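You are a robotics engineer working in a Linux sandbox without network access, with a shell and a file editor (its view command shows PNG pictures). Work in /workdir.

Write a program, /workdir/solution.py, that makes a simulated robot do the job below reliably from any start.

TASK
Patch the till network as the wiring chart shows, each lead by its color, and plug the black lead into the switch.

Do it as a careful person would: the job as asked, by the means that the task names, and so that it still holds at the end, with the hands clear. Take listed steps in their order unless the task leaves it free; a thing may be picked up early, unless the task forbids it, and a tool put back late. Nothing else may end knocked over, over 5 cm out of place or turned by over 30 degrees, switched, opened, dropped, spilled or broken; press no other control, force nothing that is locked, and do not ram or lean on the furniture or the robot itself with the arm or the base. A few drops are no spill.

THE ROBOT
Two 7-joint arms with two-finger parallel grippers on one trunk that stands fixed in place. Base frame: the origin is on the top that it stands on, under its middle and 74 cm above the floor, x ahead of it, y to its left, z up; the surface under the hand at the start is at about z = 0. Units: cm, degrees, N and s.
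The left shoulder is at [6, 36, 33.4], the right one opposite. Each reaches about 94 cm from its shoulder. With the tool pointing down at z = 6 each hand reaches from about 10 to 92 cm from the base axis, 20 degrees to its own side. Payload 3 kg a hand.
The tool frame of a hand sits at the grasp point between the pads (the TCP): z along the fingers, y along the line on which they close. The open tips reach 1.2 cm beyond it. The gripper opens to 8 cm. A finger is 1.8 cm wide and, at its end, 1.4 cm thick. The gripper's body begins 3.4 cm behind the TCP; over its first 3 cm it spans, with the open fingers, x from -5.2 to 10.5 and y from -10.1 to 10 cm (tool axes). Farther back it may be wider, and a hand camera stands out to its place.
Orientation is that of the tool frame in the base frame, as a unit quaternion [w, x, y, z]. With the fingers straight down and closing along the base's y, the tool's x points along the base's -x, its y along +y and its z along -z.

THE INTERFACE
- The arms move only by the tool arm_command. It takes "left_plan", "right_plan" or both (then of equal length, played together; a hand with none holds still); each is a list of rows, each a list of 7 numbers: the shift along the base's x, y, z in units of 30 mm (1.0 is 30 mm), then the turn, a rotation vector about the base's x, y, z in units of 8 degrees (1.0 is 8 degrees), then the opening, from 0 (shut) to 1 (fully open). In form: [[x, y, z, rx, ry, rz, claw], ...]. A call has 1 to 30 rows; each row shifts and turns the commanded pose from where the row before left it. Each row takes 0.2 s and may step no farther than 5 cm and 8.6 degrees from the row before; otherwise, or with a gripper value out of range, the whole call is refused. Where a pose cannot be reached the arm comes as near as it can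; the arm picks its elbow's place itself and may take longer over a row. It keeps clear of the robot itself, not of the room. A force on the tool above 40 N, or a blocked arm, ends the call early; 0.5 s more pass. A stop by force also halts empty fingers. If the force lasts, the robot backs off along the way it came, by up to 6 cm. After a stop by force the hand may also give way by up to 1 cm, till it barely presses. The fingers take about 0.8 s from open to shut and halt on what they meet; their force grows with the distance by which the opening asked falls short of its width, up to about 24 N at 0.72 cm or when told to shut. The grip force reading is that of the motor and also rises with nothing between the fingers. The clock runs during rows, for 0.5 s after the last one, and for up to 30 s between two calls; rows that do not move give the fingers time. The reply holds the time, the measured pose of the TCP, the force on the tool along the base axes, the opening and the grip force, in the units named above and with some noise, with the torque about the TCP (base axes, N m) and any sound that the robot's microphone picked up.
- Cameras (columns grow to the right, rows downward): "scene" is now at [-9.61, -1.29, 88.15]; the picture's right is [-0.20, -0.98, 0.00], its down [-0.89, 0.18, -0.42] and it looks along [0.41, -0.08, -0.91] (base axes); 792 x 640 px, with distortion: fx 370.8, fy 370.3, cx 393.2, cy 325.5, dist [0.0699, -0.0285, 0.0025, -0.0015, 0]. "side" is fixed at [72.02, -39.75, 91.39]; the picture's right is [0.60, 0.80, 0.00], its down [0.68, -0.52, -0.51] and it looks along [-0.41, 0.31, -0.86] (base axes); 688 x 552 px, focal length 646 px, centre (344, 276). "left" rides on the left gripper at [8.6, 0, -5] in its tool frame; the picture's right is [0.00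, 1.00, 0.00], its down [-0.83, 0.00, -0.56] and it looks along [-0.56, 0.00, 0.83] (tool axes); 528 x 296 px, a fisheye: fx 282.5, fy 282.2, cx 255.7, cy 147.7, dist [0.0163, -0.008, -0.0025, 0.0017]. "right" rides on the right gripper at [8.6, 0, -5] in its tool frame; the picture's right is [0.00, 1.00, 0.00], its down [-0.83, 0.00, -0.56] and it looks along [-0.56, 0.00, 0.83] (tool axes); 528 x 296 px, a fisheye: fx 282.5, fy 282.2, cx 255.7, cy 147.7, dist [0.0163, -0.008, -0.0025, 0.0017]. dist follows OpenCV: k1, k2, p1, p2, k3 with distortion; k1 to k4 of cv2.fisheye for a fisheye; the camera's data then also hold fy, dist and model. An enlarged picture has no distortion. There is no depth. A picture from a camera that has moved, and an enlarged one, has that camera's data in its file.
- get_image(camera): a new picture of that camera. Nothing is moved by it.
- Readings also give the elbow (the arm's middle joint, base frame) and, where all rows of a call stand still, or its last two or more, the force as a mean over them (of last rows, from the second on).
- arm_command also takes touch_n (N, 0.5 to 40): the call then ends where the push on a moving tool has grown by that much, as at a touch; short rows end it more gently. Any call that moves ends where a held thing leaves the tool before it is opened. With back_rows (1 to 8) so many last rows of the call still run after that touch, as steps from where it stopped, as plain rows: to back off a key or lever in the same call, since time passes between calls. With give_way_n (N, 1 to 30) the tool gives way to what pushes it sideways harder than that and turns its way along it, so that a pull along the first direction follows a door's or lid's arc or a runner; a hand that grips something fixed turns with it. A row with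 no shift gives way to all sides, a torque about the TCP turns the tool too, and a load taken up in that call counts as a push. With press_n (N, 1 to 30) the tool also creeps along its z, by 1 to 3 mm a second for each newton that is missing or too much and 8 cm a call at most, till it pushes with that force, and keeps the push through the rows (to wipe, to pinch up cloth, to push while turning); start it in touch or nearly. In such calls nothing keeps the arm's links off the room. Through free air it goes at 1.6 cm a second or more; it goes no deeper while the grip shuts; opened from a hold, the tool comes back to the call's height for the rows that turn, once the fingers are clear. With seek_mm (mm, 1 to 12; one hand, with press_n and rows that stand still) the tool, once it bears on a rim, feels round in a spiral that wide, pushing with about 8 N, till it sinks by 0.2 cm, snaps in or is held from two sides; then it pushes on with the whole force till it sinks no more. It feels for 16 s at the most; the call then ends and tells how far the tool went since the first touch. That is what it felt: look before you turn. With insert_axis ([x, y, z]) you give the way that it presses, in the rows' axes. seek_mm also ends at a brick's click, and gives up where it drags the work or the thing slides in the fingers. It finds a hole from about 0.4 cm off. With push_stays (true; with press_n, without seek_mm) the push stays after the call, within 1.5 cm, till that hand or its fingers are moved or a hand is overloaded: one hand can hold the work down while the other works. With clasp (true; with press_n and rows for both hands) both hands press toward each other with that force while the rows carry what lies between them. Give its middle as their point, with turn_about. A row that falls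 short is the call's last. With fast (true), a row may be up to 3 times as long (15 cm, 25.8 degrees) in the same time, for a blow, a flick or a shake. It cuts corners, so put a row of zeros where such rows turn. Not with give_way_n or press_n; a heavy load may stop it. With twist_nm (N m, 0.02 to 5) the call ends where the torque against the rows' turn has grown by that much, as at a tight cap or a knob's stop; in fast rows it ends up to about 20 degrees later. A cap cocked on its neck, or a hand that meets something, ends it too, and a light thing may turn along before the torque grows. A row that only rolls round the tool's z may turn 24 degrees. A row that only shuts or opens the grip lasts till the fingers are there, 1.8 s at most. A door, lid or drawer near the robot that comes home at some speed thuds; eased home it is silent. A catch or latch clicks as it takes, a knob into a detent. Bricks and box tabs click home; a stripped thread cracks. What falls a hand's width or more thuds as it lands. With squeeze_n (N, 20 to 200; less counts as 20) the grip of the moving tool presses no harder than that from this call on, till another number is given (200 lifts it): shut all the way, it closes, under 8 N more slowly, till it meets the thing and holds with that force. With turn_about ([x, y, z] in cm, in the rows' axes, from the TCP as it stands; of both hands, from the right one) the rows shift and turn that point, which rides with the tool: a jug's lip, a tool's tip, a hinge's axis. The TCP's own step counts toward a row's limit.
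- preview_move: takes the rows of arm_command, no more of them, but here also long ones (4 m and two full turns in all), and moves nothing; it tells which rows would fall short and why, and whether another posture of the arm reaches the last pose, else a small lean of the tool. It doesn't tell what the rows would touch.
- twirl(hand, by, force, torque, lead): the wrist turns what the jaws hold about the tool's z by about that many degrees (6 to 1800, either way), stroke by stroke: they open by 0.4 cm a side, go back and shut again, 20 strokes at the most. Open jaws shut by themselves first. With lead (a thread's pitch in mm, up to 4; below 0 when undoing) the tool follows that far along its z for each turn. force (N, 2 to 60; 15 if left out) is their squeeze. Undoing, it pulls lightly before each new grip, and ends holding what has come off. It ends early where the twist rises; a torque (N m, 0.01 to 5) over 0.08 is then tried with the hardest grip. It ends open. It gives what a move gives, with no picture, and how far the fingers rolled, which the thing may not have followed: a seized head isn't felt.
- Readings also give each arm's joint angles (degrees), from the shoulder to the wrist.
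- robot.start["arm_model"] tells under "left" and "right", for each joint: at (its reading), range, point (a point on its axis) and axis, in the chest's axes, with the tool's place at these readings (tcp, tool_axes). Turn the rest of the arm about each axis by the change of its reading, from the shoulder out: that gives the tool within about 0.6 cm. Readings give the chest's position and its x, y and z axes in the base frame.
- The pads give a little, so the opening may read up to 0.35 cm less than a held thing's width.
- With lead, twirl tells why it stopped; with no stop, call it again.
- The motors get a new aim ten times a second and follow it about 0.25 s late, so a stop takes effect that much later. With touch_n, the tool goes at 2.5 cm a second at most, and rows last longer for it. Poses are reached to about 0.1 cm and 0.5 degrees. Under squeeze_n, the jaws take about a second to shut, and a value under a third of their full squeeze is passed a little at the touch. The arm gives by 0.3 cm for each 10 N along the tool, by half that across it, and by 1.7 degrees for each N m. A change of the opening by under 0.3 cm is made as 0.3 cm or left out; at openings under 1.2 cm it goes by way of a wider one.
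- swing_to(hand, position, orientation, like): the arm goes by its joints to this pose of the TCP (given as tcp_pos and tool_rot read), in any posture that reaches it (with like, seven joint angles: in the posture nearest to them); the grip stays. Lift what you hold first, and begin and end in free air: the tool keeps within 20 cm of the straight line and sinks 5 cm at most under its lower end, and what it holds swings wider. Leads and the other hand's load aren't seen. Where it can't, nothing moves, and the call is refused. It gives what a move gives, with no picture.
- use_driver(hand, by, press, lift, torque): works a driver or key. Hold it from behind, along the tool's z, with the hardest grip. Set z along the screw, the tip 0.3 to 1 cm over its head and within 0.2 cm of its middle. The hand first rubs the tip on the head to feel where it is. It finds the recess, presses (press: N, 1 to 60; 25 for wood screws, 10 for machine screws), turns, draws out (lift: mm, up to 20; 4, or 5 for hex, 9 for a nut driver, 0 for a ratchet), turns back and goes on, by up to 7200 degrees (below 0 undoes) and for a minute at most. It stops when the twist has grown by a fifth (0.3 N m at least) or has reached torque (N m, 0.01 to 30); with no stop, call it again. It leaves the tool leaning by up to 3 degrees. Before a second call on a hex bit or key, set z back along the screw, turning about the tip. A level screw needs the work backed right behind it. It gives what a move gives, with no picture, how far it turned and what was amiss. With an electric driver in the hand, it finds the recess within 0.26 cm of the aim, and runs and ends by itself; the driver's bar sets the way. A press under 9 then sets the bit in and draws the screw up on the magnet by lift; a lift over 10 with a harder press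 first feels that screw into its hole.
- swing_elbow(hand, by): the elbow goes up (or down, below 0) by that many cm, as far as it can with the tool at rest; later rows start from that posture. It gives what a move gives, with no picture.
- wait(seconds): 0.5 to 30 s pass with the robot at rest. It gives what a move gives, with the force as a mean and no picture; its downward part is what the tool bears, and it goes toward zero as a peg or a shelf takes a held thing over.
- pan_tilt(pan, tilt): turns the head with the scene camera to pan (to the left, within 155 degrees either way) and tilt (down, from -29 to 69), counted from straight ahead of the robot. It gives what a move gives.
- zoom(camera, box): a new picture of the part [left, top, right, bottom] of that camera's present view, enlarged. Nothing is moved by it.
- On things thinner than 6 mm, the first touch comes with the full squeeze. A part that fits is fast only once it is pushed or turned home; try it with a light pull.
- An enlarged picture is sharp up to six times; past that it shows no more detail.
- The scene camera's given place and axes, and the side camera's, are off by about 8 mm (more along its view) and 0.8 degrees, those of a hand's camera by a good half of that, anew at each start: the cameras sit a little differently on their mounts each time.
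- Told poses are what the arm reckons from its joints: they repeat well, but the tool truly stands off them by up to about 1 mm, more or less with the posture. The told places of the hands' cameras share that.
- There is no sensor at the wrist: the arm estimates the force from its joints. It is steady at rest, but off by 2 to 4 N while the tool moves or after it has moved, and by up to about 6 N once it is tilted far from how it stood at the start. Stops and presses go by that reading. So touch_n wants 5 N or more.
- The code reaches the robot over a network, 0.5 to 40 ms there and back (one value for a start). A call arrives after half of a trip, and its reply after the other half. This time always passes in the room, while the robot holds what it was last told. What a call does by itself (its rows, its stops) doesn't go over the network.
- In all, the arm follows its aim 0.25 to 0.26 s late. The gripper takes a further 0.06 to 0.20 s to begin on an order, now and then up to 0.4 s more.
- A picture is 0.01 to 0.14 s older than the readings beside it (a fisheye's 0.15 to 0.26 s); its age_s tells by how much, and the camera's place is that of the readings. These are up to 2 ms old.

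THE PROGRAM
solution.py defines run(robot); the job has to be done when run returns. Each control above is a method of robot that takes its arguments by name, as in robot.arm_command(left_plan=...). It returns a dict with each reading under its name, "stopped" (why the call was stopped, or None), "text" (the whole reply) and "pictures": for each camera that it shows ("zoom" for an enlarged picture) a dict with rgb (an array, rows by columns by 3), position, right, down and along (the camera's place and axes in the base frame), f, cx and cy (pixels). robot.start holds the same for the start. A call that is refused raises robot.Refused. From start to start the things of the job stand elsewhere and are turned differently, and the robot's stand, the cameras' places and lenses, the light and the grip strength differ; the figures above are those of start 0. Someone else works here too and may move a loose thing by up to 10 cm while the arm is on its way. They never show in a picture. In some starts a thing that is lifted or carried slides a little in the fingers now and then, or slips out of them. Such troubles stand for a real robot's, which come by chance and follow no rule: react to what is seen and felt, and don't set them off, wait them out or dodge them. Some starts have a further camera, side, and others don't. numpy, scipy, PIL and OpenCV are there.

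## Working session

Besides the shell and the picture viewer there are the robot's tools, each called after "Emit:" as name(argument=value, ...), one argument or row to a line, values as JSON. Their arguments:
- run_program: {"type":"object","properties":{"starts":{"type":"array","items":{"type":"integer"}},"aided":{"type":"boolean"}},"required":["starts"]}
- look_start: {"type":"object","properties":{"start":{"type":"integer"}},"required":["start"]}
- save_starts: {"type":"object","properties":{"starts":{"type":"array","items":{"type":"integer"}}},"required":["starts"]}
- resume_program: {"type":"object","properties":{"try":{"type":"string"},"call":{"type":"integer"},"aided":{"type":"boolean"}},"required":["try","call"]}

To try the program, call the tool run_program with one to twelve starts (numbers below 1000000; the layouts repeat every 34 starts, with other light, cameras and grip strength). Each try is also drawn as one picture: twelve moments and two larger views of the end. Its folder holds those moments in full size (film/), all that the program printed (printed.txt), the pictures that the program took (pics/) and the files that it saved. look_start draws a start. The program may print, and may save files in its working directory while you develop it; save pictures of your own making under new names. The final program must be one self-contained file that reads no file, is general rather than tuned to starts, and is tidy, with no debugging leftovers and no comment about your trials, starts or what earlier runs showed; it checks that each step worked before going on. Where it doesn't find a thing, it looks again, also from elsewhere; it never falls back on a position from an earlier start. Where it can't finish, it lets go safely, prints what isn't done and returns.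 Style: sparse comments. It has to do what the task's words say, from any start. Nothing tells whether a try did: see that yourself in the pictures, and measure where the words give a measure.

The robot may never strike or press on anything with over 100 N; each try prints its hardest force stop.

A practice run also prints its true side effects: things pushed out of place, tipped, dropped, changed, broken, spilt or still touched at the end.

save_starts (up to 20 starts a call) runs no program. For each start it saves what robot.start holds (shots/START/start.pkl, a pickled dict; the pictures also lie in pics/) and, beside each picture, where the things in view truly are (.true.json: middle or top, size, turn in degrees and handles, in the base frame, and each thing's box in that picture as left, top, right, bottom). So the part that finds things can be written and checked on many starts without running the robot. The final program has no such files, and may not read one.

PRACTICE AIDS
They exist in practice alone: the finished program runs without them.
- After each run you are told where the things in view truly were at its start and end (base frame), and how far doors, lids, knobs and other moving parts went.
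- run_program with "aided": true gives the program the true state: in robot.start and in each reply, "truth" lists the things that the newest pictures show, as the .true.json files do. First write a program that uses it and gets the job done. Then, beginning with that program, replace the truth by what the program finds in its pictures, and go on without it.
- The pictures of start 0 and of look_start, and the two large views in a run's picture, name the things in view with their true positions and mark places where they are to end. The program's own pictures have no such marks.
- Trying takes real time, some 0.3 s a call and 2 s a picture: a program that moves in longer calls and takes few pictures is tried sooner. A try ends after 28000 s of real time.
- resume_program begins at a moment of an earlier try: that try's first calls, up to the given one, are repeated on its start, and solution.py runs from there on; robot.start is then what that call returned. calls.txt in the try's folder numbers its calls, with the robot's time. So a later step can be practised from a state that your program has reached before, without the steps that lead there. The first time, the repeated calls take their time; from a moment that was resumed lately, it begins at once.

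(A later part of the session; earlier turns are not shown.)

```bash
cd /workdir; ls; wc -l src/*.py; cat src/p5_plan.py
```

```text
build.sh
fin.py
mk.sh
pics
runs
shots
solution.py
src
start0
tmp
    46 src/dbg.py
   286 src/p1_base.py
   333 src/p2_leads.py
   251 src/p3_arm.py
   183 src/p4_setup.py
   231 src/p5_plan.py
   408 src/p6_act.py
    16 src/st.py
     9 src/x1.py
    32 src/x2.py
    43 src/x3.py
    38 src/x4.py
    42 src/x5.py
     8 src/x6.py
  1926 total

    # ------------------------------------------------------------ planning

    def clear(self, hands, opening, margin=0.2):
        """Whether the hand in each of these poses keeps off the board's boxes and the robot's feet."""
        points = apply(frame(hands), np.r_[HAND_POINTS, finger_points(opening)])
        x, y, z = np.moveaxis(points, -1, 0)
        hit = np.zeros(x.shape, bool)
        for x0, x1, y0, y1, top in SOLIDS:
            hit |= (x > x0 - margin) & (x < x1 + margin) & (y > y0 - margin) & (y < y1 + margin) & (z < top + 0.15)
        for foot, radius in ((pose(), 5.6), *((pose(*arm.shoulder), 10.4) for arm in self.arms)):
            middle = self.arms[0].to_board(foot)
            hit |= (x - middle[0]) ** 2 + (y - middle[1]) ** 2 < radius ** 2
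        return ~hit.any(-1) & (z[..., :len(HAND_POINTS)].min(-1) > 1.7)

    @staticmethod
    def stand(spots, yaw, pitch, roll, opening, floor):
        """Hand poses whose fingers straddle the spots, with their lowest corner at the floor's height."""
        hands = pose(0, 0, 0, yaw, pitch, roll)
        T = frame(hands)
        hands[:, 2] = floor - apply(T, finger_points(opening))[..., 2].min(1)
        up = T[:, :3, 2]
        hands[:, :2] = spots[..., :2] + up[:, :2] * ((hands[:, 2] - spots[..., 2]) / up[:, 2])[:, None]
        return hands

    def serves(self, arm, port):
        return arm.strain(pose(*self.ports[port]) + pose([-3.8, -1.6], 0, [3, 0.6])).max() < 1

    def plug_grasps(self, plug, others):
        """Ways to take the plug by its sides."""
        tall = others[others[:, 2] > 0]
        for grip, opening in ((GRIP_X, 3.0), (GRIP_X, 2.2), (GRIP_X + 0.5, 2.2)):
            spot = apply(frame(plug.pose), [grip, 0, 0]) + [0, 0, 0.25]
            level, lift = pose(*spot, plug.pose[3])[None], np.clip(spot[2] - 0.95, 0, 3)
            flip, pitch, roll, floor = combinations(
                [0, 180], [0, 7, 14, -10, -20, -30], [0, 5, -5, 9, -9, 13, -13, 16, -16],
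                np.array([0.13, 0.4, 0.65, 0.85]) + lift)
            hands = self.stand(spot, plug.pose[3] + flip, pitch, roll, opening, floor)
            bite = spot[2] + 0.45 - apply(frame(hands), [[0, -0.75, -1.2], [0, 0.75, -1.2]])[..., 2].max(1)
            width = opening / 2 + 1.5
            beside = np.where(floor > 0.6, covered(tall, level, width), covered(others, level, width))
            crowd = covered(others, level, 0.8) + beside
            cost = (4 * np.clip(1.1 - bite, 0, 1) + np.abs(roll) / 8 + np.abs(pitch) / 10 + 0.7 * (opening < 3)
                    + 5 * (grip - GRIP_X) + crowding(crowd))
            yield 'plug', opening, hands, np.where(bite > 0.46, cost, np.inf), (flip == 0) & (pitch > -15)

    def cable_grasps(self, kind, plug, others):
        """Ways to pinch the cable: near the plug to move it, or farther back to turn it over."""
        first, best, last = (plug.hidden + 3, plug.hidden + 5, 72) if kind == 'cable' else (14, 24, 42)
        steps = np.arange(first, min(len(plug.cable) - 3, last), 2)
        if not len(steps):
            return
        spots = plug.line[steps]
        level = pose(*spots.T, bearing(plug.cable[steps - 2] - plug.cable[steps + 2]))
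        n, turn, pitch, roll = combinations(
            np.arange(len(steps)), [0, 15, -15, 180, 195, 165], [0, 12, -12, -25], [0, 5, -5])
        for opening in (2.0, 1.3):
            crowd = (crowding(covered(others, level, opening / 2 + 1.6))
                     + np.minimum(covered(others, level, 3.3, 1.8) / 12, 4))
            hands = self.stand(spots[n], level[n, 3] + turn, pitch, roll, opening, np.maximum(spots[n, 2] - 1.1, 0.06))
            cost = (5.9 + np.abs(steps[n] - best) / 7 + spots[n, 2] / 3 + crowd[n] + (turn > 90)
                    + (turn % 180 > 0) * 4 / opening + np.abs(pitch) / 8 + np.abs(roll) / 3 + 2 * (opening < 2))
            yield kind, opening, hands, cost, False

    def slide_grasps(self, plug, others):
        """Ways to press the shut fingertips on a cable that lies along the board, to slide its plug out."""
        steps = np.arange(plug.hidden + 4, min(len(plug.cable) - 3, plug.hidden + 20))
        steps = steps[plug.cable[steps, 0] > -9]
        if len(steps):
            n, front, yaw, pitch = combinations(steps, [0, 0.3, 0.55], [0, 20, -20], [0, 8, 15])
            hands = pose(*plug.cable[n].T, 0.25, yaw, pitch)
            hands[:, :3] += hands[:, :3] - apply(frame(hands), np.c_[front, 0 * n, 0 * n - 1.2][:, None])[:, 0]
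            crossing = np.abs(heading(bearing(plug.cable[n - 2] - plug.cable[n + 2]))[:, 0])
            cost = (8 + np.abs(n - plug.hidden - 5) / 3 + 2 * front + np.abs(yaw) / 20 + pitch / 10 + 6 * crossing ** 2
                    + np.minimum(covered(others, hands, 1.6, 1.2) / 10, 6))
            yield 'slide', 0.0, hands, cost + 2 * crowding(covered(others[others[:, 2] > 0], hands, 1.8, 1.3)), False

    def misgiving(self, arm, kind, hands):
        """Extra cost of hand poses that are like ones tried before."""
        cost = np.zeros(len(hands))
        for grasp, weight in self.history:
            if grasp.kind == kind:
                apart = norm(hands[:, :2] - grasp.hand[:2], axis=1) / 4 + np.abs(wrap(hands[:, 3] - grasp.hand[3])) / 90
                cost += weight * np.clip(1.3 - apart, 0, 1) * (1 if grasp.arm is arm else 0.4)
        for grasp in self.blocked:
            cost += 15 * (grasp.kind == kind) * (norm(hands[:, :2] - grasp.hand[:2], axis=1) < 3)
        return cost

    def grasps(self, plug, port, marks, like=None):
        """The ways found to get at the plug, cheapest first; with `like`, only those near that grasp."""
        others, found, askew = without(marks, plug), [], self.doubts[port] >= 2
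        ways = [*self.cable_grasps('cable', plug, others), *self.slide_grasps(plug, others)]
        if not plug.hidden:
            ways += self.plug_grasps(plug, others)
        if askew:
            ways += self.cable_grasps('turn', plug, others)
        for kind, opening, hands, cost, forward in ways:
            if like and like.kind != kind:
                continue
            cost = np.where(self.clear(hands, opening), cost, np.inf) + askew * {'turn': -4, 'plug': 10}.get(kind, 8)
            for arm, turn in product([like.arm] if like else self.arms, (0, 360, -360)):
                wound = hands + pose(yaw=turn)
                direct = forward & np.full(len(hands), turn == 0 and not askew and self.serves(arm, port))
                effort = arm.effort(wound)
                total = (cost + 4 * (kind == 'plug') * ~direct + 0.3 * arm.cramp(hands)
                         + np.where(effort < 1, 20 * np.clip(effort - 0.9, 0, 1), np.inf))
                if like:
                    apart = norm(wound[:, :2] - like.hand[:2], axis=1) * (kind != 'plug')
                    total += np.where((np.abs(wound[:, 3] - like.hand[3]) < 100) & (apart < 5), apart / 2, np.inf)
                else:
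                    total += self.misgiving(arm, kind, wound)
                found += [Grasp(total[n], kind, arm, wound[n], opening, direct[n], plug, port)
                          for n in np.argsort(total)[:6] if np.isfinite(total[n])]
        return sorted(found, key=lambda grasp: grasp.cost)

    def anchor(self, plug, port):
        """The lead's other end, and how much lead there is from it to the plug; no limit if that end is loose."""
        if plug.colour == 'black':
            return SUPPLY_EXIT[:2] - [3, 0], BLACK_LENGTH - 7
        for other in set(self.wiring[plug.colour]) & self.plugged - {port}:
            return self.ports[other][:2] - [7, 0], PATCH_LENGTH - 10
        far = plug.cable[-1] - plug.pose[:2]
        return plug.pose[:2] + far * PATCH_LENGTH / norm(far), np.inf

    def pinned(self, plug, steps):
        """How far the plug has to be drawn to come out from under the plugged leads, up to that step of its cable."""
        spots = pose(*np.r_[np.linspace(plug.pose[:2], plug.cable[0], 8), plug.cable[1:steps]].T)
        colours = np.array(COLOURS)[self.marks[:, 3].astype(int)]
        own, fixed = (covered(self.marks[np.isin(colours, list(group))], spots, 0.25, 0.25)
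                      for group in ({plug.colour}, self.plugged_colours() - {plug.colour}))
        under = np.flatnonzero(fixed > own)
        return 0.5 * under[-1] + 4.5 if len(under) else 0

    def ease(self, plug, port, places):
        """From 0 to 1, how easily the plug could be taken at each of these places."""
        others = without(self.marks, plug)[::2]
        takes = pose(*(places[:, :2] + GRIP_X * heading(places[:, 3])).T, 1.35, places[:, 3])
        easy = self.clear(takes, 3.0)
        easy &= np.any([(a.effort(takes) < 0.96) & (self.misgiving(a, 'plug', takes) < 2.5) & self.serves(a, port)
                        for a in self.arms], 0)
        easy[easy] = covered(others[others[:, 2] > 0], takes[easy], 3.4, 2.0) < 2
        ease = easy.astype(float)
        ease[easy] -= 0.45 * (covered(others, takes[easy], 3.0, 2.0) > 1)
        return ease

    def destinations(self, grasp, lean=0):
        """Hand poses, best first, that lay the held lead down so that its plug is easy to take."""
        plug, port, arm = grasp.plug, grasp.port, grasp.arm
        now, stance = plug.pose, grasp.hand
        anchor, limit = self.anchor(plug, port)
        if lean:
            # A lifted plug comes down again straight ahead of the fingers.
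            landing = stance[:2] + 0.85 * grasp.beyond * heading(grasp.onward)
            now = pose(*landing, 0, now[3] + wrap(grasp.onward - now[3]))
            stance = pose(*stance[:2], 1.9 - apply(frame(pose(roll=lean)), HAND_POINTS)[:, 2].min(), stance[3], 0, lean)
        xs, ys, turns = np.arange(-29, -3, 2.0), np.arange(-58, 21, 2.0), np.arange(-120, 121, 15.0)
        x, y, turn = combinations(xs, ys, turns)
        places = pose(x, y, 0, now[3] + turn)
        ease = self.ease(plug, port, places)
        room = ndi.uniform_filter(ease.reshape(len(xs), len(ys), -1), 3, mode='nearest').ravel()

        before, after = now[:2] - anchor, places[:, :2] - anchor
        distance, lever = norm(after - before, axis=1), stance[:2] - now[:2]
        hands = pose(*(places[:, :2] + apply(frame(pose(yaw=turn)), [np.r_[lever, 0]])[:, 0, :2]).T,
                     stance[2], stance[3] + turn, *stance[4:])
        trunk = np.minimum(*(norm(arm.to_base(v)[:, :2], axis=1) for v in (places, hands)))
        slack, chord, span = limit - grasp.beyond, hands[:, :2] - anchor, norm(stance[:2] - anchor)
        bend, kink = turn - wrap(bearing(after) - bearing(before)), 0
        if np.isfinite(limit):
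            # Slack has to bulge out flat towards the robot, or it rears up into a loop.
            side, course = np.sign(lie(port)), wrap(bearing(chord) - 180)
            bulge = side * np.degrees(np.sqrt(6 * np.clip(1 - norm(chord, axis=1) / slack, 0, 1)))
            bend, kink = places[:, 3] - (180 * side + course - bulge), side * (course + bulge)
        cost = (8 * (1 - ease) + 10 * (1 - room) + 0.15 * distance + 0.5 * arm.cramp(hands)
                + 0.25 * np.clip(kink - 70, 0, None) + 0.3 * np.clip(span - norm(chord, axis=1), 0, None)
                + 0.02 * np.abs(bend) + 0.07 * np.clip(np.abs(bend) - 30, 0, None)
                + 0.06 * np.clip(np.abs(places[:, 3]) - 100, 0, None) + 0.6 * np.clip(21 - trunk, 0, None)
                + 0.5 * np.clip(np.abs(y + 20) - 34, 0, None) + 0.2 * np.clip(np.abs(x + 15) - 4, 0, None))
        usable = (arm.effort(hands) < 1) & self.clear(hands, 3.0)
        if lean:
            wrist, body = backed(hands, 21), apply(frame(hands), HAND_POINTS)
            usable &= (wrist[:, 0] < -3) & (np.abs(wrist[:, 1] + 22) < 38)
            usable &= np.all((body[..., 0] < -9) | (body[..., 2] > 7), 1)
            usable &= norm(chord, axis=1) ** 2 + (TURN_Z - 4) ** 2 < slack ** 2
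        else:
            # A plug far from the fingers follows only a pull, and one under a fixed lead would wind round it.
            drawn, pinned = (after - before) @ lever / norm(lever), self.pinned(plug, grasp.pinch)
            sideways = np.abs(turn) / 100 + 0.03 * (distance - drawn)
            cost += max(norm(lever) - 7, 0) * sideways * min(1 + self.tries(port) + pinned, 4)
            cost -= 2 * np.clip(drawn, 0, min(pinned, 14))
            cost += 10 * (distance + np.abs(turn) / 10 < 3)
            usable &= norm(chord, axis=1) <= max(slack, span)
        usable &= cost < 45
        order = np.flatnonzero(usable)[np.argsort(cost[usable])][:200]
        order = order[np.argsort(cost[order] + 3 * (covered(without(self.marks, plug), hands[order], 2.6) > 2))]
        DBG('destinations', lean, len(order), *[f'{places[n][[0, 1, 3]].round()} {cost[n]:.1f} {room[n]:.2f}' for n in order[:1]])
        return hands[order[np.isin(np.arange(len(order)), (0, 1, 3, 7, 15, 31))]]

    def pulls(self, grasp, pivot):
        """Hand poses, best first, that swing the cable round its fixed end and so draw the plug after it."""
        arm, stance, behind = grasp.arm, grasp.hand, grasp.plug.cable[grasp.pinch - 20]
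        swing, share, follow = combinations(np.arange(-120, 121, 10.0), [0.95, 0.8], [0.7, 0.35, 0])
        lever = stance[:2] - pivot
        hands = pose(*(pivot + norm(lever) * share[:, None] * heading(bearing(lever) + swing)).T,
                     stance[2] + 1.7, stance[3] + follow * swing, *stance[4:])
        cost = (arm.cramp(hands) - np.minimum(norm(hands[:, :2] - behind, axis=1), 28)
                + np.abs(swing) * (1 - follow) / 30 + np.clip(hands[:, 0] + 10, 0, None))
        usable = np.flatnonzero((arm.effort(hands) < 1) & self.clear(hands, 5.0) & (np.abs(hands[:, 1] + 20) < 38))
        DBG('pulls', hands[usable[np.argsort(cost[usable])][:1]])
        return hands[usable[np.argsort(cost[usable])][:18:3]]

    def choose(self, ends):
        """The next grasp: a lead that is half done comes first, then the one nearest the board."""
        def urgency(colour):
            nearest = max(plug.pose[0] for plug, _ in ends if plug.colour == colour)
            return not self.plugged & set(self.wiring[colour]), -nearest

        order = sorted({plug.colour for plug, _ in ends}, key=urgency)
        options = []
        for plug, port in ends:
            for grasp in self.grasps(plug, port, self.marks)[:1]:
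                cost = (grasp.cost + 18 * order.index(plug.colour) + 3 * (port in SWITCH) + 6 * bool(plug.hidden)
                        + sum(weight for tried, weight in self.history if tried.port == port) / 2)
                anchor, limit = self.anchor(plug, port)
                if np.isinf(limit):
                    # The end that is plugged first shoves the other one along, or drags it under what crosses it.
                    cost += 0.2 * max(PATCH_LENGTH - 8 - norm(self.ports[port][:2] - [8, 0] - anchor), 0)
                    cost -= 7 * (covered(without(self.marks, plug), pose(*plug.cable[:26].T), 0.7, 0.7).max() > 5)
                options.append((cost, grasp))
                DBG('   option', round(options[-1][0], 1), plug.colour, port, plug.pose[[0, 1, 3]], grasp.kind, grasp.arm.name, grasp.hand, grasp.opening, grasp.direct)
        return min(options, key=lambda option: option[0])[1] if options else None
```

```bash
cd /workdir; cat src/p6_act.py
```

```text
    # ------------------------------------------------------------ looking

    def survey(self, view, colours, known):
        """Adds the loose plugs that the picture shows to the known ones. Gives each with the port it belongs in."""
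        bench = Bench(view, (-42, 4), (-72, 26), 0.15, self.plugged_colours())
        self.marks = np.r_[self.marks, bench.marks] if known else bench.marks
        return [end for colour in colours
                for end in self.loose_ends(view, bench, colour, [plug for plug, _ in known if plug.colour == colour])]

    def loose_ends(self, view, bench, colour, known):
        empty = [port for port in self.wiring[colour] if port not in self.plugged]
        seated = [self.ports[port] for port in self.wiring[colour] if port in self.plugged]
        plugs = [plug for plug in known if not plug.hidden]
        plugs += [plug for plug in bench.plugs[colour]
                  if all(norm(plug.pose[:2] - view.behind(port, 0.6)) + abs(plug.pose[3]) / 20 > 3.5 for port in seated)
                  and all(norm(plug.pose[:2] - other.pose[:2]) > 3 for other in plugs)
                  and (colour != 'black' or len(plug.cable) > 24)]
        plugs = (plugs + [plug for plug in known if plug.hidden])[:len(empty)]
        exits = [port + [TAIL, 0, 0] for port in seated] + [SUPPLY_EXIT] * (colour == 'black')
        traces = [plug.cable for plug in plugs] + [bench.trace(colour, view.behind(spot, 0.6), 180) for spot in exits]
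        if len(traces) == 2:
            plugs = [joined(plug, trace) for plug, trace in zip(plugs, traces[::-1])]
        elif traces and len(traces[0]) > 14:
            plugs.append(hidden_end(colour, traces[0]))
        plugs.sort(key=lambda plug: -plug.pose[1])
        if len(plugs) < len(empty) and plugs and plugs[0].pose[1] < plugs[0].cable[-1][1]:
            empty = empty[1:]
        return [(wound(plug, port, bool(exits), self.tries(port) >= 3), port) for plug, port in zip(plugs, empty)]

    def tries(self, port):
        return sum(tried.port == port for tried, _ in self.history)

    def plugged_colours(self):
        return {colour for colour, ports in self.wiring.items() if self.plugged & set(ports)}

    def next_grasp(self, colours):
        """Chooses from the scene camera's picture, and looks with the hands where that shows too little."""
        self.park()
        ends = self.survey(self.scene_zoom(block([-34, 8], [20, -66], [0])), colours, [])
        grasp, lookouts = self.choose(ends), self.lookouts()
        while lookouts:
            wanted = self.plugged_colours() & set(colours) | {grasp.plug.colour} if grasp else colours
            missing = {port for colour in wanted for port in self.wiring[colour]} - self.plugged
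            missing -= {port for plug, port in ends if not plug.hidden}
            if not missing:
                break
            guesses = [plug.pose[:2] for plug, port in ends if port in missing] or [self.ports[min(missing)][:2]]
            arm, station = lookouts.pop(np.argmin([norm(spot[:2] - guesses[0]) for _, spot in lookouts]))
            if grasp and len(lookouts) < 2:
                break
            try:
                arm.travel(arm.shaft(station), 8.0)
                ends = self.survey(arm.look(WIDE).above_fingers(), colours, ends)
            except (Trouble, self.robot.Refused) as trouble:
                print(trouble)
            arm.park()
            grasp = self.choose(ends)
        return grasp

    def lookouts(self):
        """Poses from which each hand's camera sees the bench before its own shoulder, and the middle."""
        aside = pose(*(6 * min(self.searches, 1) * heading(135 * self.searches)))
        return [(arm, spot + aside) for arm in self.arms for spot in (
            arm.to_board(pose(*(arm.shoulder[:2] + [30, 5 * arm.side]), TRAVEL_Z, -170 * arm.side)),
            pose(-8, -21 + 14 * arm.side, TRAVEL_Z))]

    def look_again(self, grasp, zoom):
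        """Plans the grasp afresh from the hand's own picture; None if it shows no such way."""
        arm, plug = grasp.arm, grasp.plug
        view = arm.look(zoom)
        x, y = grasp.hand[:2]
        bench = Bench(view.above_fingers(), (x - 11, x + 11), (y - 11, y + 11), 0.1, self.plugged_colours())
        unseen = without(self.marks, plug)
        marks = np.r_[bench.marks, unseen[bench.at(bench.shown, unseen[:, :2]) == 0]]
        if grasp.kind == 'plug':
            near = [p for p in bench.plugs[plug.colour] if norm(p.pose[:2] - plug.pose[:2]) < 7]
            seen = min(near, key=lambda p: norm(p.pose[:2] - plug.pose[:2]), default=plug)
            start = pose(*seen.pose[:3], plug.pose[3] + wrap(seen.pose[3] - plug.pose[3]))
            place, match = fit_plug(view, plug.colour, start, [1, 1, 0.08, 15, 3, 4])
            DBG('   fit', place, round(match, 2), len(near), TRUTH(self, plug.colour, frame(place)))
            if not near and match < 0.5:
                raise Trouble(f'the {plug.colour} plug is no longer there')
            if zoom == CLOSE and grasp.direct and plug.colour != 'black' and match > 0.6 and on_its_side(view, place):
                self.doubts[grasp.port] = 2
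                raise Trouble(f'the {plug.colour} plug lies on its side')
            cable = plug.cable if norm(place[:2] - plug.pose[:2]) < 2 else seen.cable
            plug = Plug(plug.colour, place if match > 0.4 else start, np.r_[seen.cable, cable[len(seen.cable):]])
        else:
            plug = followed(view.above_fingers(), plug)
            if plug is None:
                raise Trouble(f'the {grasp.plug.colour} cable is no longer there')
        for option in self.grasps(plug, grasp.port, marks, grasp)[:6]:
            if option.cost < grasp.cost + 12 and arm.can([backed(option.hand, 6), option.hand]):
                DBG('   plan', option.kind, option.hand, option.opening, option.cost)
                return replace(option, cost=grasp.cost)
        return None

    def held_pose(self, arm, colour, guess):
        """The pose of the plug in the hand's frame."""
        view = arm.look(arm.zoom_on(apply(frame(guess), [GRIP_X, 0, 0]), 5.8))
        held, match = fit_held(view.placed(inv(frame(arm.at)) @ view.T), colour, guess)
        DBG('   held', held, match, arm.reading('gripper_width'), TRUTH(self, colour, frame(arm.at) @ frame(held)))
        if match < 0.35:
            raise Trouble(f'the {colour} plug is not seen in the hand')
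        return held

    # ------------------------------------------------------------ handling

    def take(self, grasp):
        """Brings the fingers down to the lead, looking twice on the way. Gives the grasp as made."""
        arm, colour = grasp.arm, grasp.plug.colour
        self.blocked.append(grasp)
        arm.travel(backed(grasp.hand, 12), grasp.opening)
        self.blocked.pop()
        nearer = self.look_again(grasp, DOWN) or grasp
        arm.go(backed(nearer.hand, 6), opening=nearer.opening, rest=2)
        final = self.look_again(nearer, CLOSE)
        if final is None:
            self.blocked.append(grasp)
            raise Trouble(f'the {colour} lead cannot be taken that way')
        arm.go(backed(final.hand, 3), opening=final.opening, step=2)
        aim = final.hand + np.r_[(arm.aim - arm.at)[:3], 0, 0, 0]
        for _ in range(2):
            if not arm.move(aim, step=0.5, touch_n=12) or arm.force[2] > 6:
                break
        miss = arm.at - final.hand
        DBG('   down', miss[:3], arm.force)
        if miss[2] > (0.6 if final.kind == 'slide' else 0.3) or norm(miss[:2]) > 0.5:
            self.blocked.append(grasp)
            raise Trouble(f'the fingers did not get down to the {colour} lead')
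        return final

    def handle(self, grasp):
        grasp = self.take(grasp)
        arm, colour = grasp.arm, grasp.plug.colour
        if grasp.kind == 'slide':
            return self.slide(grasp)
        arm.move(opening=0.0)
        width = float(arm.reading('gripper_width'))
        DBG('   width', width)
        if not (1.2 < width < 2.05 if grasp.kind == 'plug' else width < 0.75):
            arm.move(opening=grasp.opening)
            raise Trouble(f'the fingers did not close on the {colour} lead alone')
        arm.holding, self.blocked = True, []
        anchor, limit = self.anchor(grasp.plug, grasp.port)
        if grasp.kind == 'cable' and grasp.beyond > limit / 2:
            return self.pull(grasp, anchor + [3, 0])
        held = coords(inv(frame(arm.at)) @ frame(grasp.plug.pose))
        raised = backed(arm.aim, 2)
        arm.go(raised, np.r_[raised[:2], max(CARRY_Z, raised[2]), raised[3:]], step=1, rest=2)
        if grasp.kind == 'turn':
            return self.turn_over(grasp)
        if arm.reading('gripper_width') > 1.7:
            # Held across its corners, the plug has to be set down flat first.
            self.doubts[grasp.port] += colour != 'black'
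        elif grasp.direct:
            return self.insert(grasp, self.held_pose(arm, colour, held))
        return self.lay_down(grasp)

    def slide(self, grasp):
        """Draws the cable away from the board, and a little back to part it from the leads that it met."""
        arm, start = grasp.arm, grasp.arm.aim
        lengths = np.clip(start[0] + 13, 7, 11) * np.array([1, 0.75, 0.5])
        paths = [[start - pose(far), start - pose(far - 2)] for far in lengths]
        self.blocked = []
        arm.move(*next((path for path in paths if arm.can(path)), paths[-1]), step=0.4, touch_n=18)
        DBG('   slid', (arm.at - start)[:3], arm.force)

    def pull(self, grasp, pivot):
        arm = grasp.arm
        paths = ([arm.aim + pose(z=1.7), hand] for hand in self.pulls(grasp, pivot))
        arm.move(*next(filter(arm.can, paths), []), step=0.5, touch_n=10)
        self.release(arm)

    def lay_down(self, grasp):
        arm = grasp.arm
        for hand in self.destinations(grasp):
            route = arm.way(arm.aim, np.r_[hand[:2], CARRY_Z, hand[3:]], [hand])
            if route:
                arm.go(*route, step=1.5, touch_n=SNAG)
                break
        else:
            hand = grasp.hand
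        arm.move(hand + pose(z=2), hand + pose(z=0.3), step=0.5, touch_n=12)
        self.release(arm)

    def turn_over(self, grasp):
        """Lowers the hanging plug with the hand leaning far over, so that it tips onto its next face."""
        arm, plug = grasp.arm, grasp.plug
        facing = np.sign(heading(grasp.hand[3]) @ heading(grasp.onward))
        self.turns[grasp.port] += 1
        for lean in np.array([66, 55, -66, -55]) * facing * (-1) ** self.turns[grasp.port]:
            for hand in self.destinations(grasp, lean):
                top = pose(*hand[:2], TURN_Z, hand[3])
                leaning = [top + pose(roll=lean), hand]
                upright = [hand * [1, 1, 1, 1, 0, 0], pose(*hand[:2], 3.5, hand[3])]
                route = arm.way(arm.aim, top, leaning + upright)
                if route:
                    arm.go(*route, *leaning, step=2.5, rest=1, touch_n=SNAG)
                    for port in self.wiring[plug.colour]:
                        self.doubts[port] = 0
                    arm.move(opening=3.5)
                    arm.move(*upright, step=1.5, touch_n=12)
                    return self.release(arm)
        return self.lay_down(grasp)

    @staticmethod
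    def release(arm):
        arm.move(opening=max(arm.opening, 2.8))
        arm.move(backed(arm.aim, 1.3), step=1, touch_n=10)
        arm.move(opening=5.0)
        arm.shake_off(max(arm.aim[2] + 5, CLEAR_Z))

    def let_go(self, arm):
        """Sets down whatever the hand still holds, away from the boxes."""
        if arm.holding:
            here = arm.aim
            away = pose(min(here[0], -13), here[1], max(here[2], 3), here[3])
            arm.move(np.r_[away[0], here[1:]], away, step=1.5, touch_n=SNAG)
            arm.move(pose(*arm.aim[:2], 1.7, away[3]), step=0.5, touch_n=10)
            self.release(arm)
        elif arm.opening == 0:
            arm.move(opening=2.6)

    # ------------------------------------------------------------ plugging

    def hand_for(self, held, colour, port, gap, pitch, z=0.0):
        """The hand's pose that points the held plug at the port, its tip that far before the face."""
        nose = BLACK_NOSE if colour == 'black' else PATCH_NOSE
        tip = frame(pose(*self.ports[port]) + pose(-gap, 0, z, 0, pitch))
        return coords(tip @ frame(pose(-nose)) @ inv(frame(held)))

    def entry_pitch(self, arm, held, colour, port):
        """The least slant at which the hand can push the plug home as it holds it; None if there is none."""
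        if held[2] - held[0] * np.sin(np.radians(held[4])) < -1.65 or not 0.9 < held[0] < 2.8 or abs(held[5]) > 17:
            return None
        depth = BLACK_NOSE if colour == 'black' else PATCH_NOSE
        for pitch in (0, 3, -3, 6, -6, 9):
            hands = np.array([self.hand_for(held, colour, port, gap, pitch) for gap in (-depth, 0.8)])
            if self.clear(hands[:1], 1.5, 0.05)[0] and arm.strain(hands).max() < 1.03:
                return pitch
        return None

    def carry(self, grasp, held):
        """Brings the plug before its port, if possible nose up as its hanging cable would have it."""
        arm, colour, port = grasp.arm, grasp.plug.colour, grasp.port
        pitch = self.entry_pitch(arm, held, colour, port)
        if pitch is None:
            return None
        # The black plug shows only against the wood, so it stops farther from the switch.
        far, tilt = 6.5 if colour == 'black' else 3.5, min(CARRY_PITCH, 20 + held[4])
        for gap, tilt in ((far, tilt), (far, pitch), (2.0, pitch), (1.0, pitch)):
            before = self.hand_for(held, colour, port, gap, tilt)
            onward = [self.hand_for(held, colour, port, x, pitch) for x in (gap, -1.3)]
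            tipped = np.r_[arm.aim[:4], before[4:]]
            if arm.strain(tipped) > max(0.96, arm.strain(arm.aim)):
                tipped = arm.aim
            route = arm.way(tipped, np.r_[before[:2], CARRY_Z, before[3:]], onward)
            if route:
                arm.go(*route, step=2, touch_n=SNAG)
                return gap
        return None

    def insert(self, grasp, held):
        arm, colour, port = grasp.arm, grasp.plug.colour, grasp.port
        gap = self.carry(grasp, held)
        if gap is None:
            return self.lay_down(grasp)
        above = arm.aim
        for rise in (0, -0.35, 0.35):
            pitch = self.entry_pitch(arm, held, colour, port) or 0
            arm.go(self.hand_for(held, colour, port, gap, pitch), step=1, rest=2)
            held = self.held_pose(arm, colour, held)
            pitch = self.entry_pitch(arm, held, colour, port)
            if pitch is None:
                arm.go(above, step=1)
                return self.lay_down(grasp)
            ready = self.hand_for(held, colour, port, 0.5, pitch, rise)
            arm.go(ready - pose(0.4), step=0.5, rest=1)
            arm.go(arm.aim + (ready - arm.at), step=0.25, rest=1)
            snapped = self.push(arm, press_n=27, seek_mm=3)
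            depth = (arm.at - ready)[0] - 0.5
            DBG('   depth', depth, 'pitch', pitch, snapped, arm.at - ready, arm.force, TRUTH(self, colour, frame(arm.at) @ frame(held)))
            if not snapped and depth > 0.55:
                snapped = self.push_firmly(arm)
                depth = (arm.at - ready)[0] - 0.5
            if snapped or depth > 0.75:
                self.plugged.add(port)
                if snapped:
                    self.home.add(port)
                arm.move(opening=2.6)
                return None
            # Where the tip met the face tells how far the plug stands out of the fingers.
            held[0] -= min(depth, 0.3)
            arm.go(arm.aim - pose(1.3), step=0.5)
        self.doubts[port] += colour != 'black'
        raise Trouble(f'the {colour} plug does not go into {PORT_NAMES[port]}')

    def push(self, arm, **options):
        """Pushes the held plug towards its port; tells whether it was heard to snap in."""
        arm.move(rest=8, insert_axis=frame(self.board)[:3, 0].tolist(), **options)
        DBG('   push', options, [l for l in self.reply['text'].split('\n') if 'went' in l], arm.at, arm.force)
        return any('heard' in line and ('snap' in line or 'click' in line) for line in self.reply['text'].splitlines())

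    def push_firmly(self, arm):
        snapped = self.push(arm, press_n=30) or self.push(arm, press_n=30)
        return self.push(arm, press_n=2) or snapped

    def check(self, colour, port):
        """Looks at a port that should hold its plug, and pushes the plug again unless it is known to be home."""
        seat = pose(*self.ports[port])
        hover = seat + pose(-1.5, 0, 6)
        arm, idle = sorted(self.arms, key=lambda a: max(0.93, a.strain(seat - pose(4))) + a.goal[2] / 2000)
        idle.park()
        if abs(arm.aim[2] - hover[2]) < 0.5 and arm.can([hover]):
            arm.go(hover, rest=2)
        else:
            arm.travel(hover, 2.6)
        view = arm.look(CLOSE)
        place, match = fit_plug(view, colour, seat, [1, 0.2, 0.03, 3, 4, 3], [pose(), pose(-0.6), pose(-1.1)])
        DBG('   in port', colour, port, place - seat, match, TRUTH(self, colour, frame(place)))
        if match < 0.3 or abs(place[1] - seat[1]) > 0.35:
            if port not in self.home or find_port(view, seat[:3], 0.2, port == POWER) is not None:
                self.plugged.discard(port)
                self.home.discard(port)
        elif port not in self.home or place[0] < seat[0] - 0.35:
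            grip = pose(place[0] + GRIP_X, place[1], place[2] + 0.6)
            arm.go(backed(grip, 3))
            if arm.move(grip, step=0.5, touch_n=12) and arm.at[2] > grip[2] + 0.3:
                raise Trouble(f'the fingers did not get round the plug in {PORT_NAMES[port]}')
            arm.move(opening=0.0)
            start = arm.at[0]
            self.home.discard(port)
            if arm.reading('gripper_width') < 1.0:
                self.plugged.discard(port)
            elif self.push_firmly(arm) or place[0] + arm.at[0] - start > seat[0] - 0.25:
                self.home.add(port)
            arm.move(opening=2.6)

    # ------------------------------------------------------------ the whole job

    def prepare(self, aside):
        for arm in self.arms:
            arm.move(np.r_[arm.aim[:2], max(arm.aim[2], PARK_Z), arm.aim[3:]])
        self.park()
        self.locate_board(aside)
        self.read_wiring()
        self.calibrate()

    def ends(self, colours):
        return sorted(((colour, port) for colour in colours for port in self.wiring[colour]), key=lambda end: end[1])

    def unfinished(self, colours):
        return [colour for colour in colours if not self.home >= set(self.wiring[colour])]

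    def attempt(self, action, *arguments):
        try:
            action(*arguments)
            return True
        except (Trouble, self.robot.Refused, ValueError, IndexError) as trouble:
            print(f'{trouble}; looking again')
            DBGX(trouble)
        for arm in self.arms:
            self.let_go(arm)
        return False

    def advance(self, colours):
        """Plugs in one plug, or moves a lead so that this becomes possible."""
        grasp = self.next_grasp(colours)
        if grasp is None:
            self.searches += 1
            raise Trouble(f'no way is seen to take a lead ({", ".join(colours)})')
        DBG('DO', grasp.plug.colour, grasp.port, grasp.kind, grasp.arm.name, grasp.hand.round(), grasp.direct)
        askew = self.doubts[grasp.port] >= 2
        went_well = self.attempt(self.handle, grasp)
        if askew:
            self.doubts[grasp.port] = min(self.doubts[grasp.port], 1)
        self.history = [(tried, 0.9 * weight) for tried, weight in self.history]
        if grasp.port not in self.plugged:
            self.history.append((grasp, 2.0 if went_well and not grasp.direct else 5.0))

    def work(self):
        for _ in range(80):
            colours = COLOURS if self.plugged & {POWER} or not self.unfinished(PATCH_COLOURS) else PATCH_COLOURS
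            self.attempt(self.advance, self.unfinished(colours))
            for colour, port in self.ends(colours):
                for _ in range(3):
                    if port in self.plugged - self.home:
                        self.attempt(self.check, colour, port)
            if not self.unfinished(colours):
                for colour, port in self.ends(colours):
                    self.attempt(self.check, colour, port)
            DBG('plugged', self.plugged, 'home', self.home)
            if not self.unfinished(COLOURS):
                return


def run(robot):
    job = Job(robot)
    if any(job.attempt(job.prepare, aside) for aside in (0, 12, -12)):
        job.attempt(job.work)
    job.attempt(job.park)
    if job.wiring is None:
        print('Not done: no lead is plugged in')
        return
    undone = [f'{colour} in {PORT_NAMES[port]}' for colour, port in job.ends(COLOURS) if port not in job.home]
    print('Not done: ' + ', '.join(undone) if undone else 'All leads are plugged in as the chart shows.')
```

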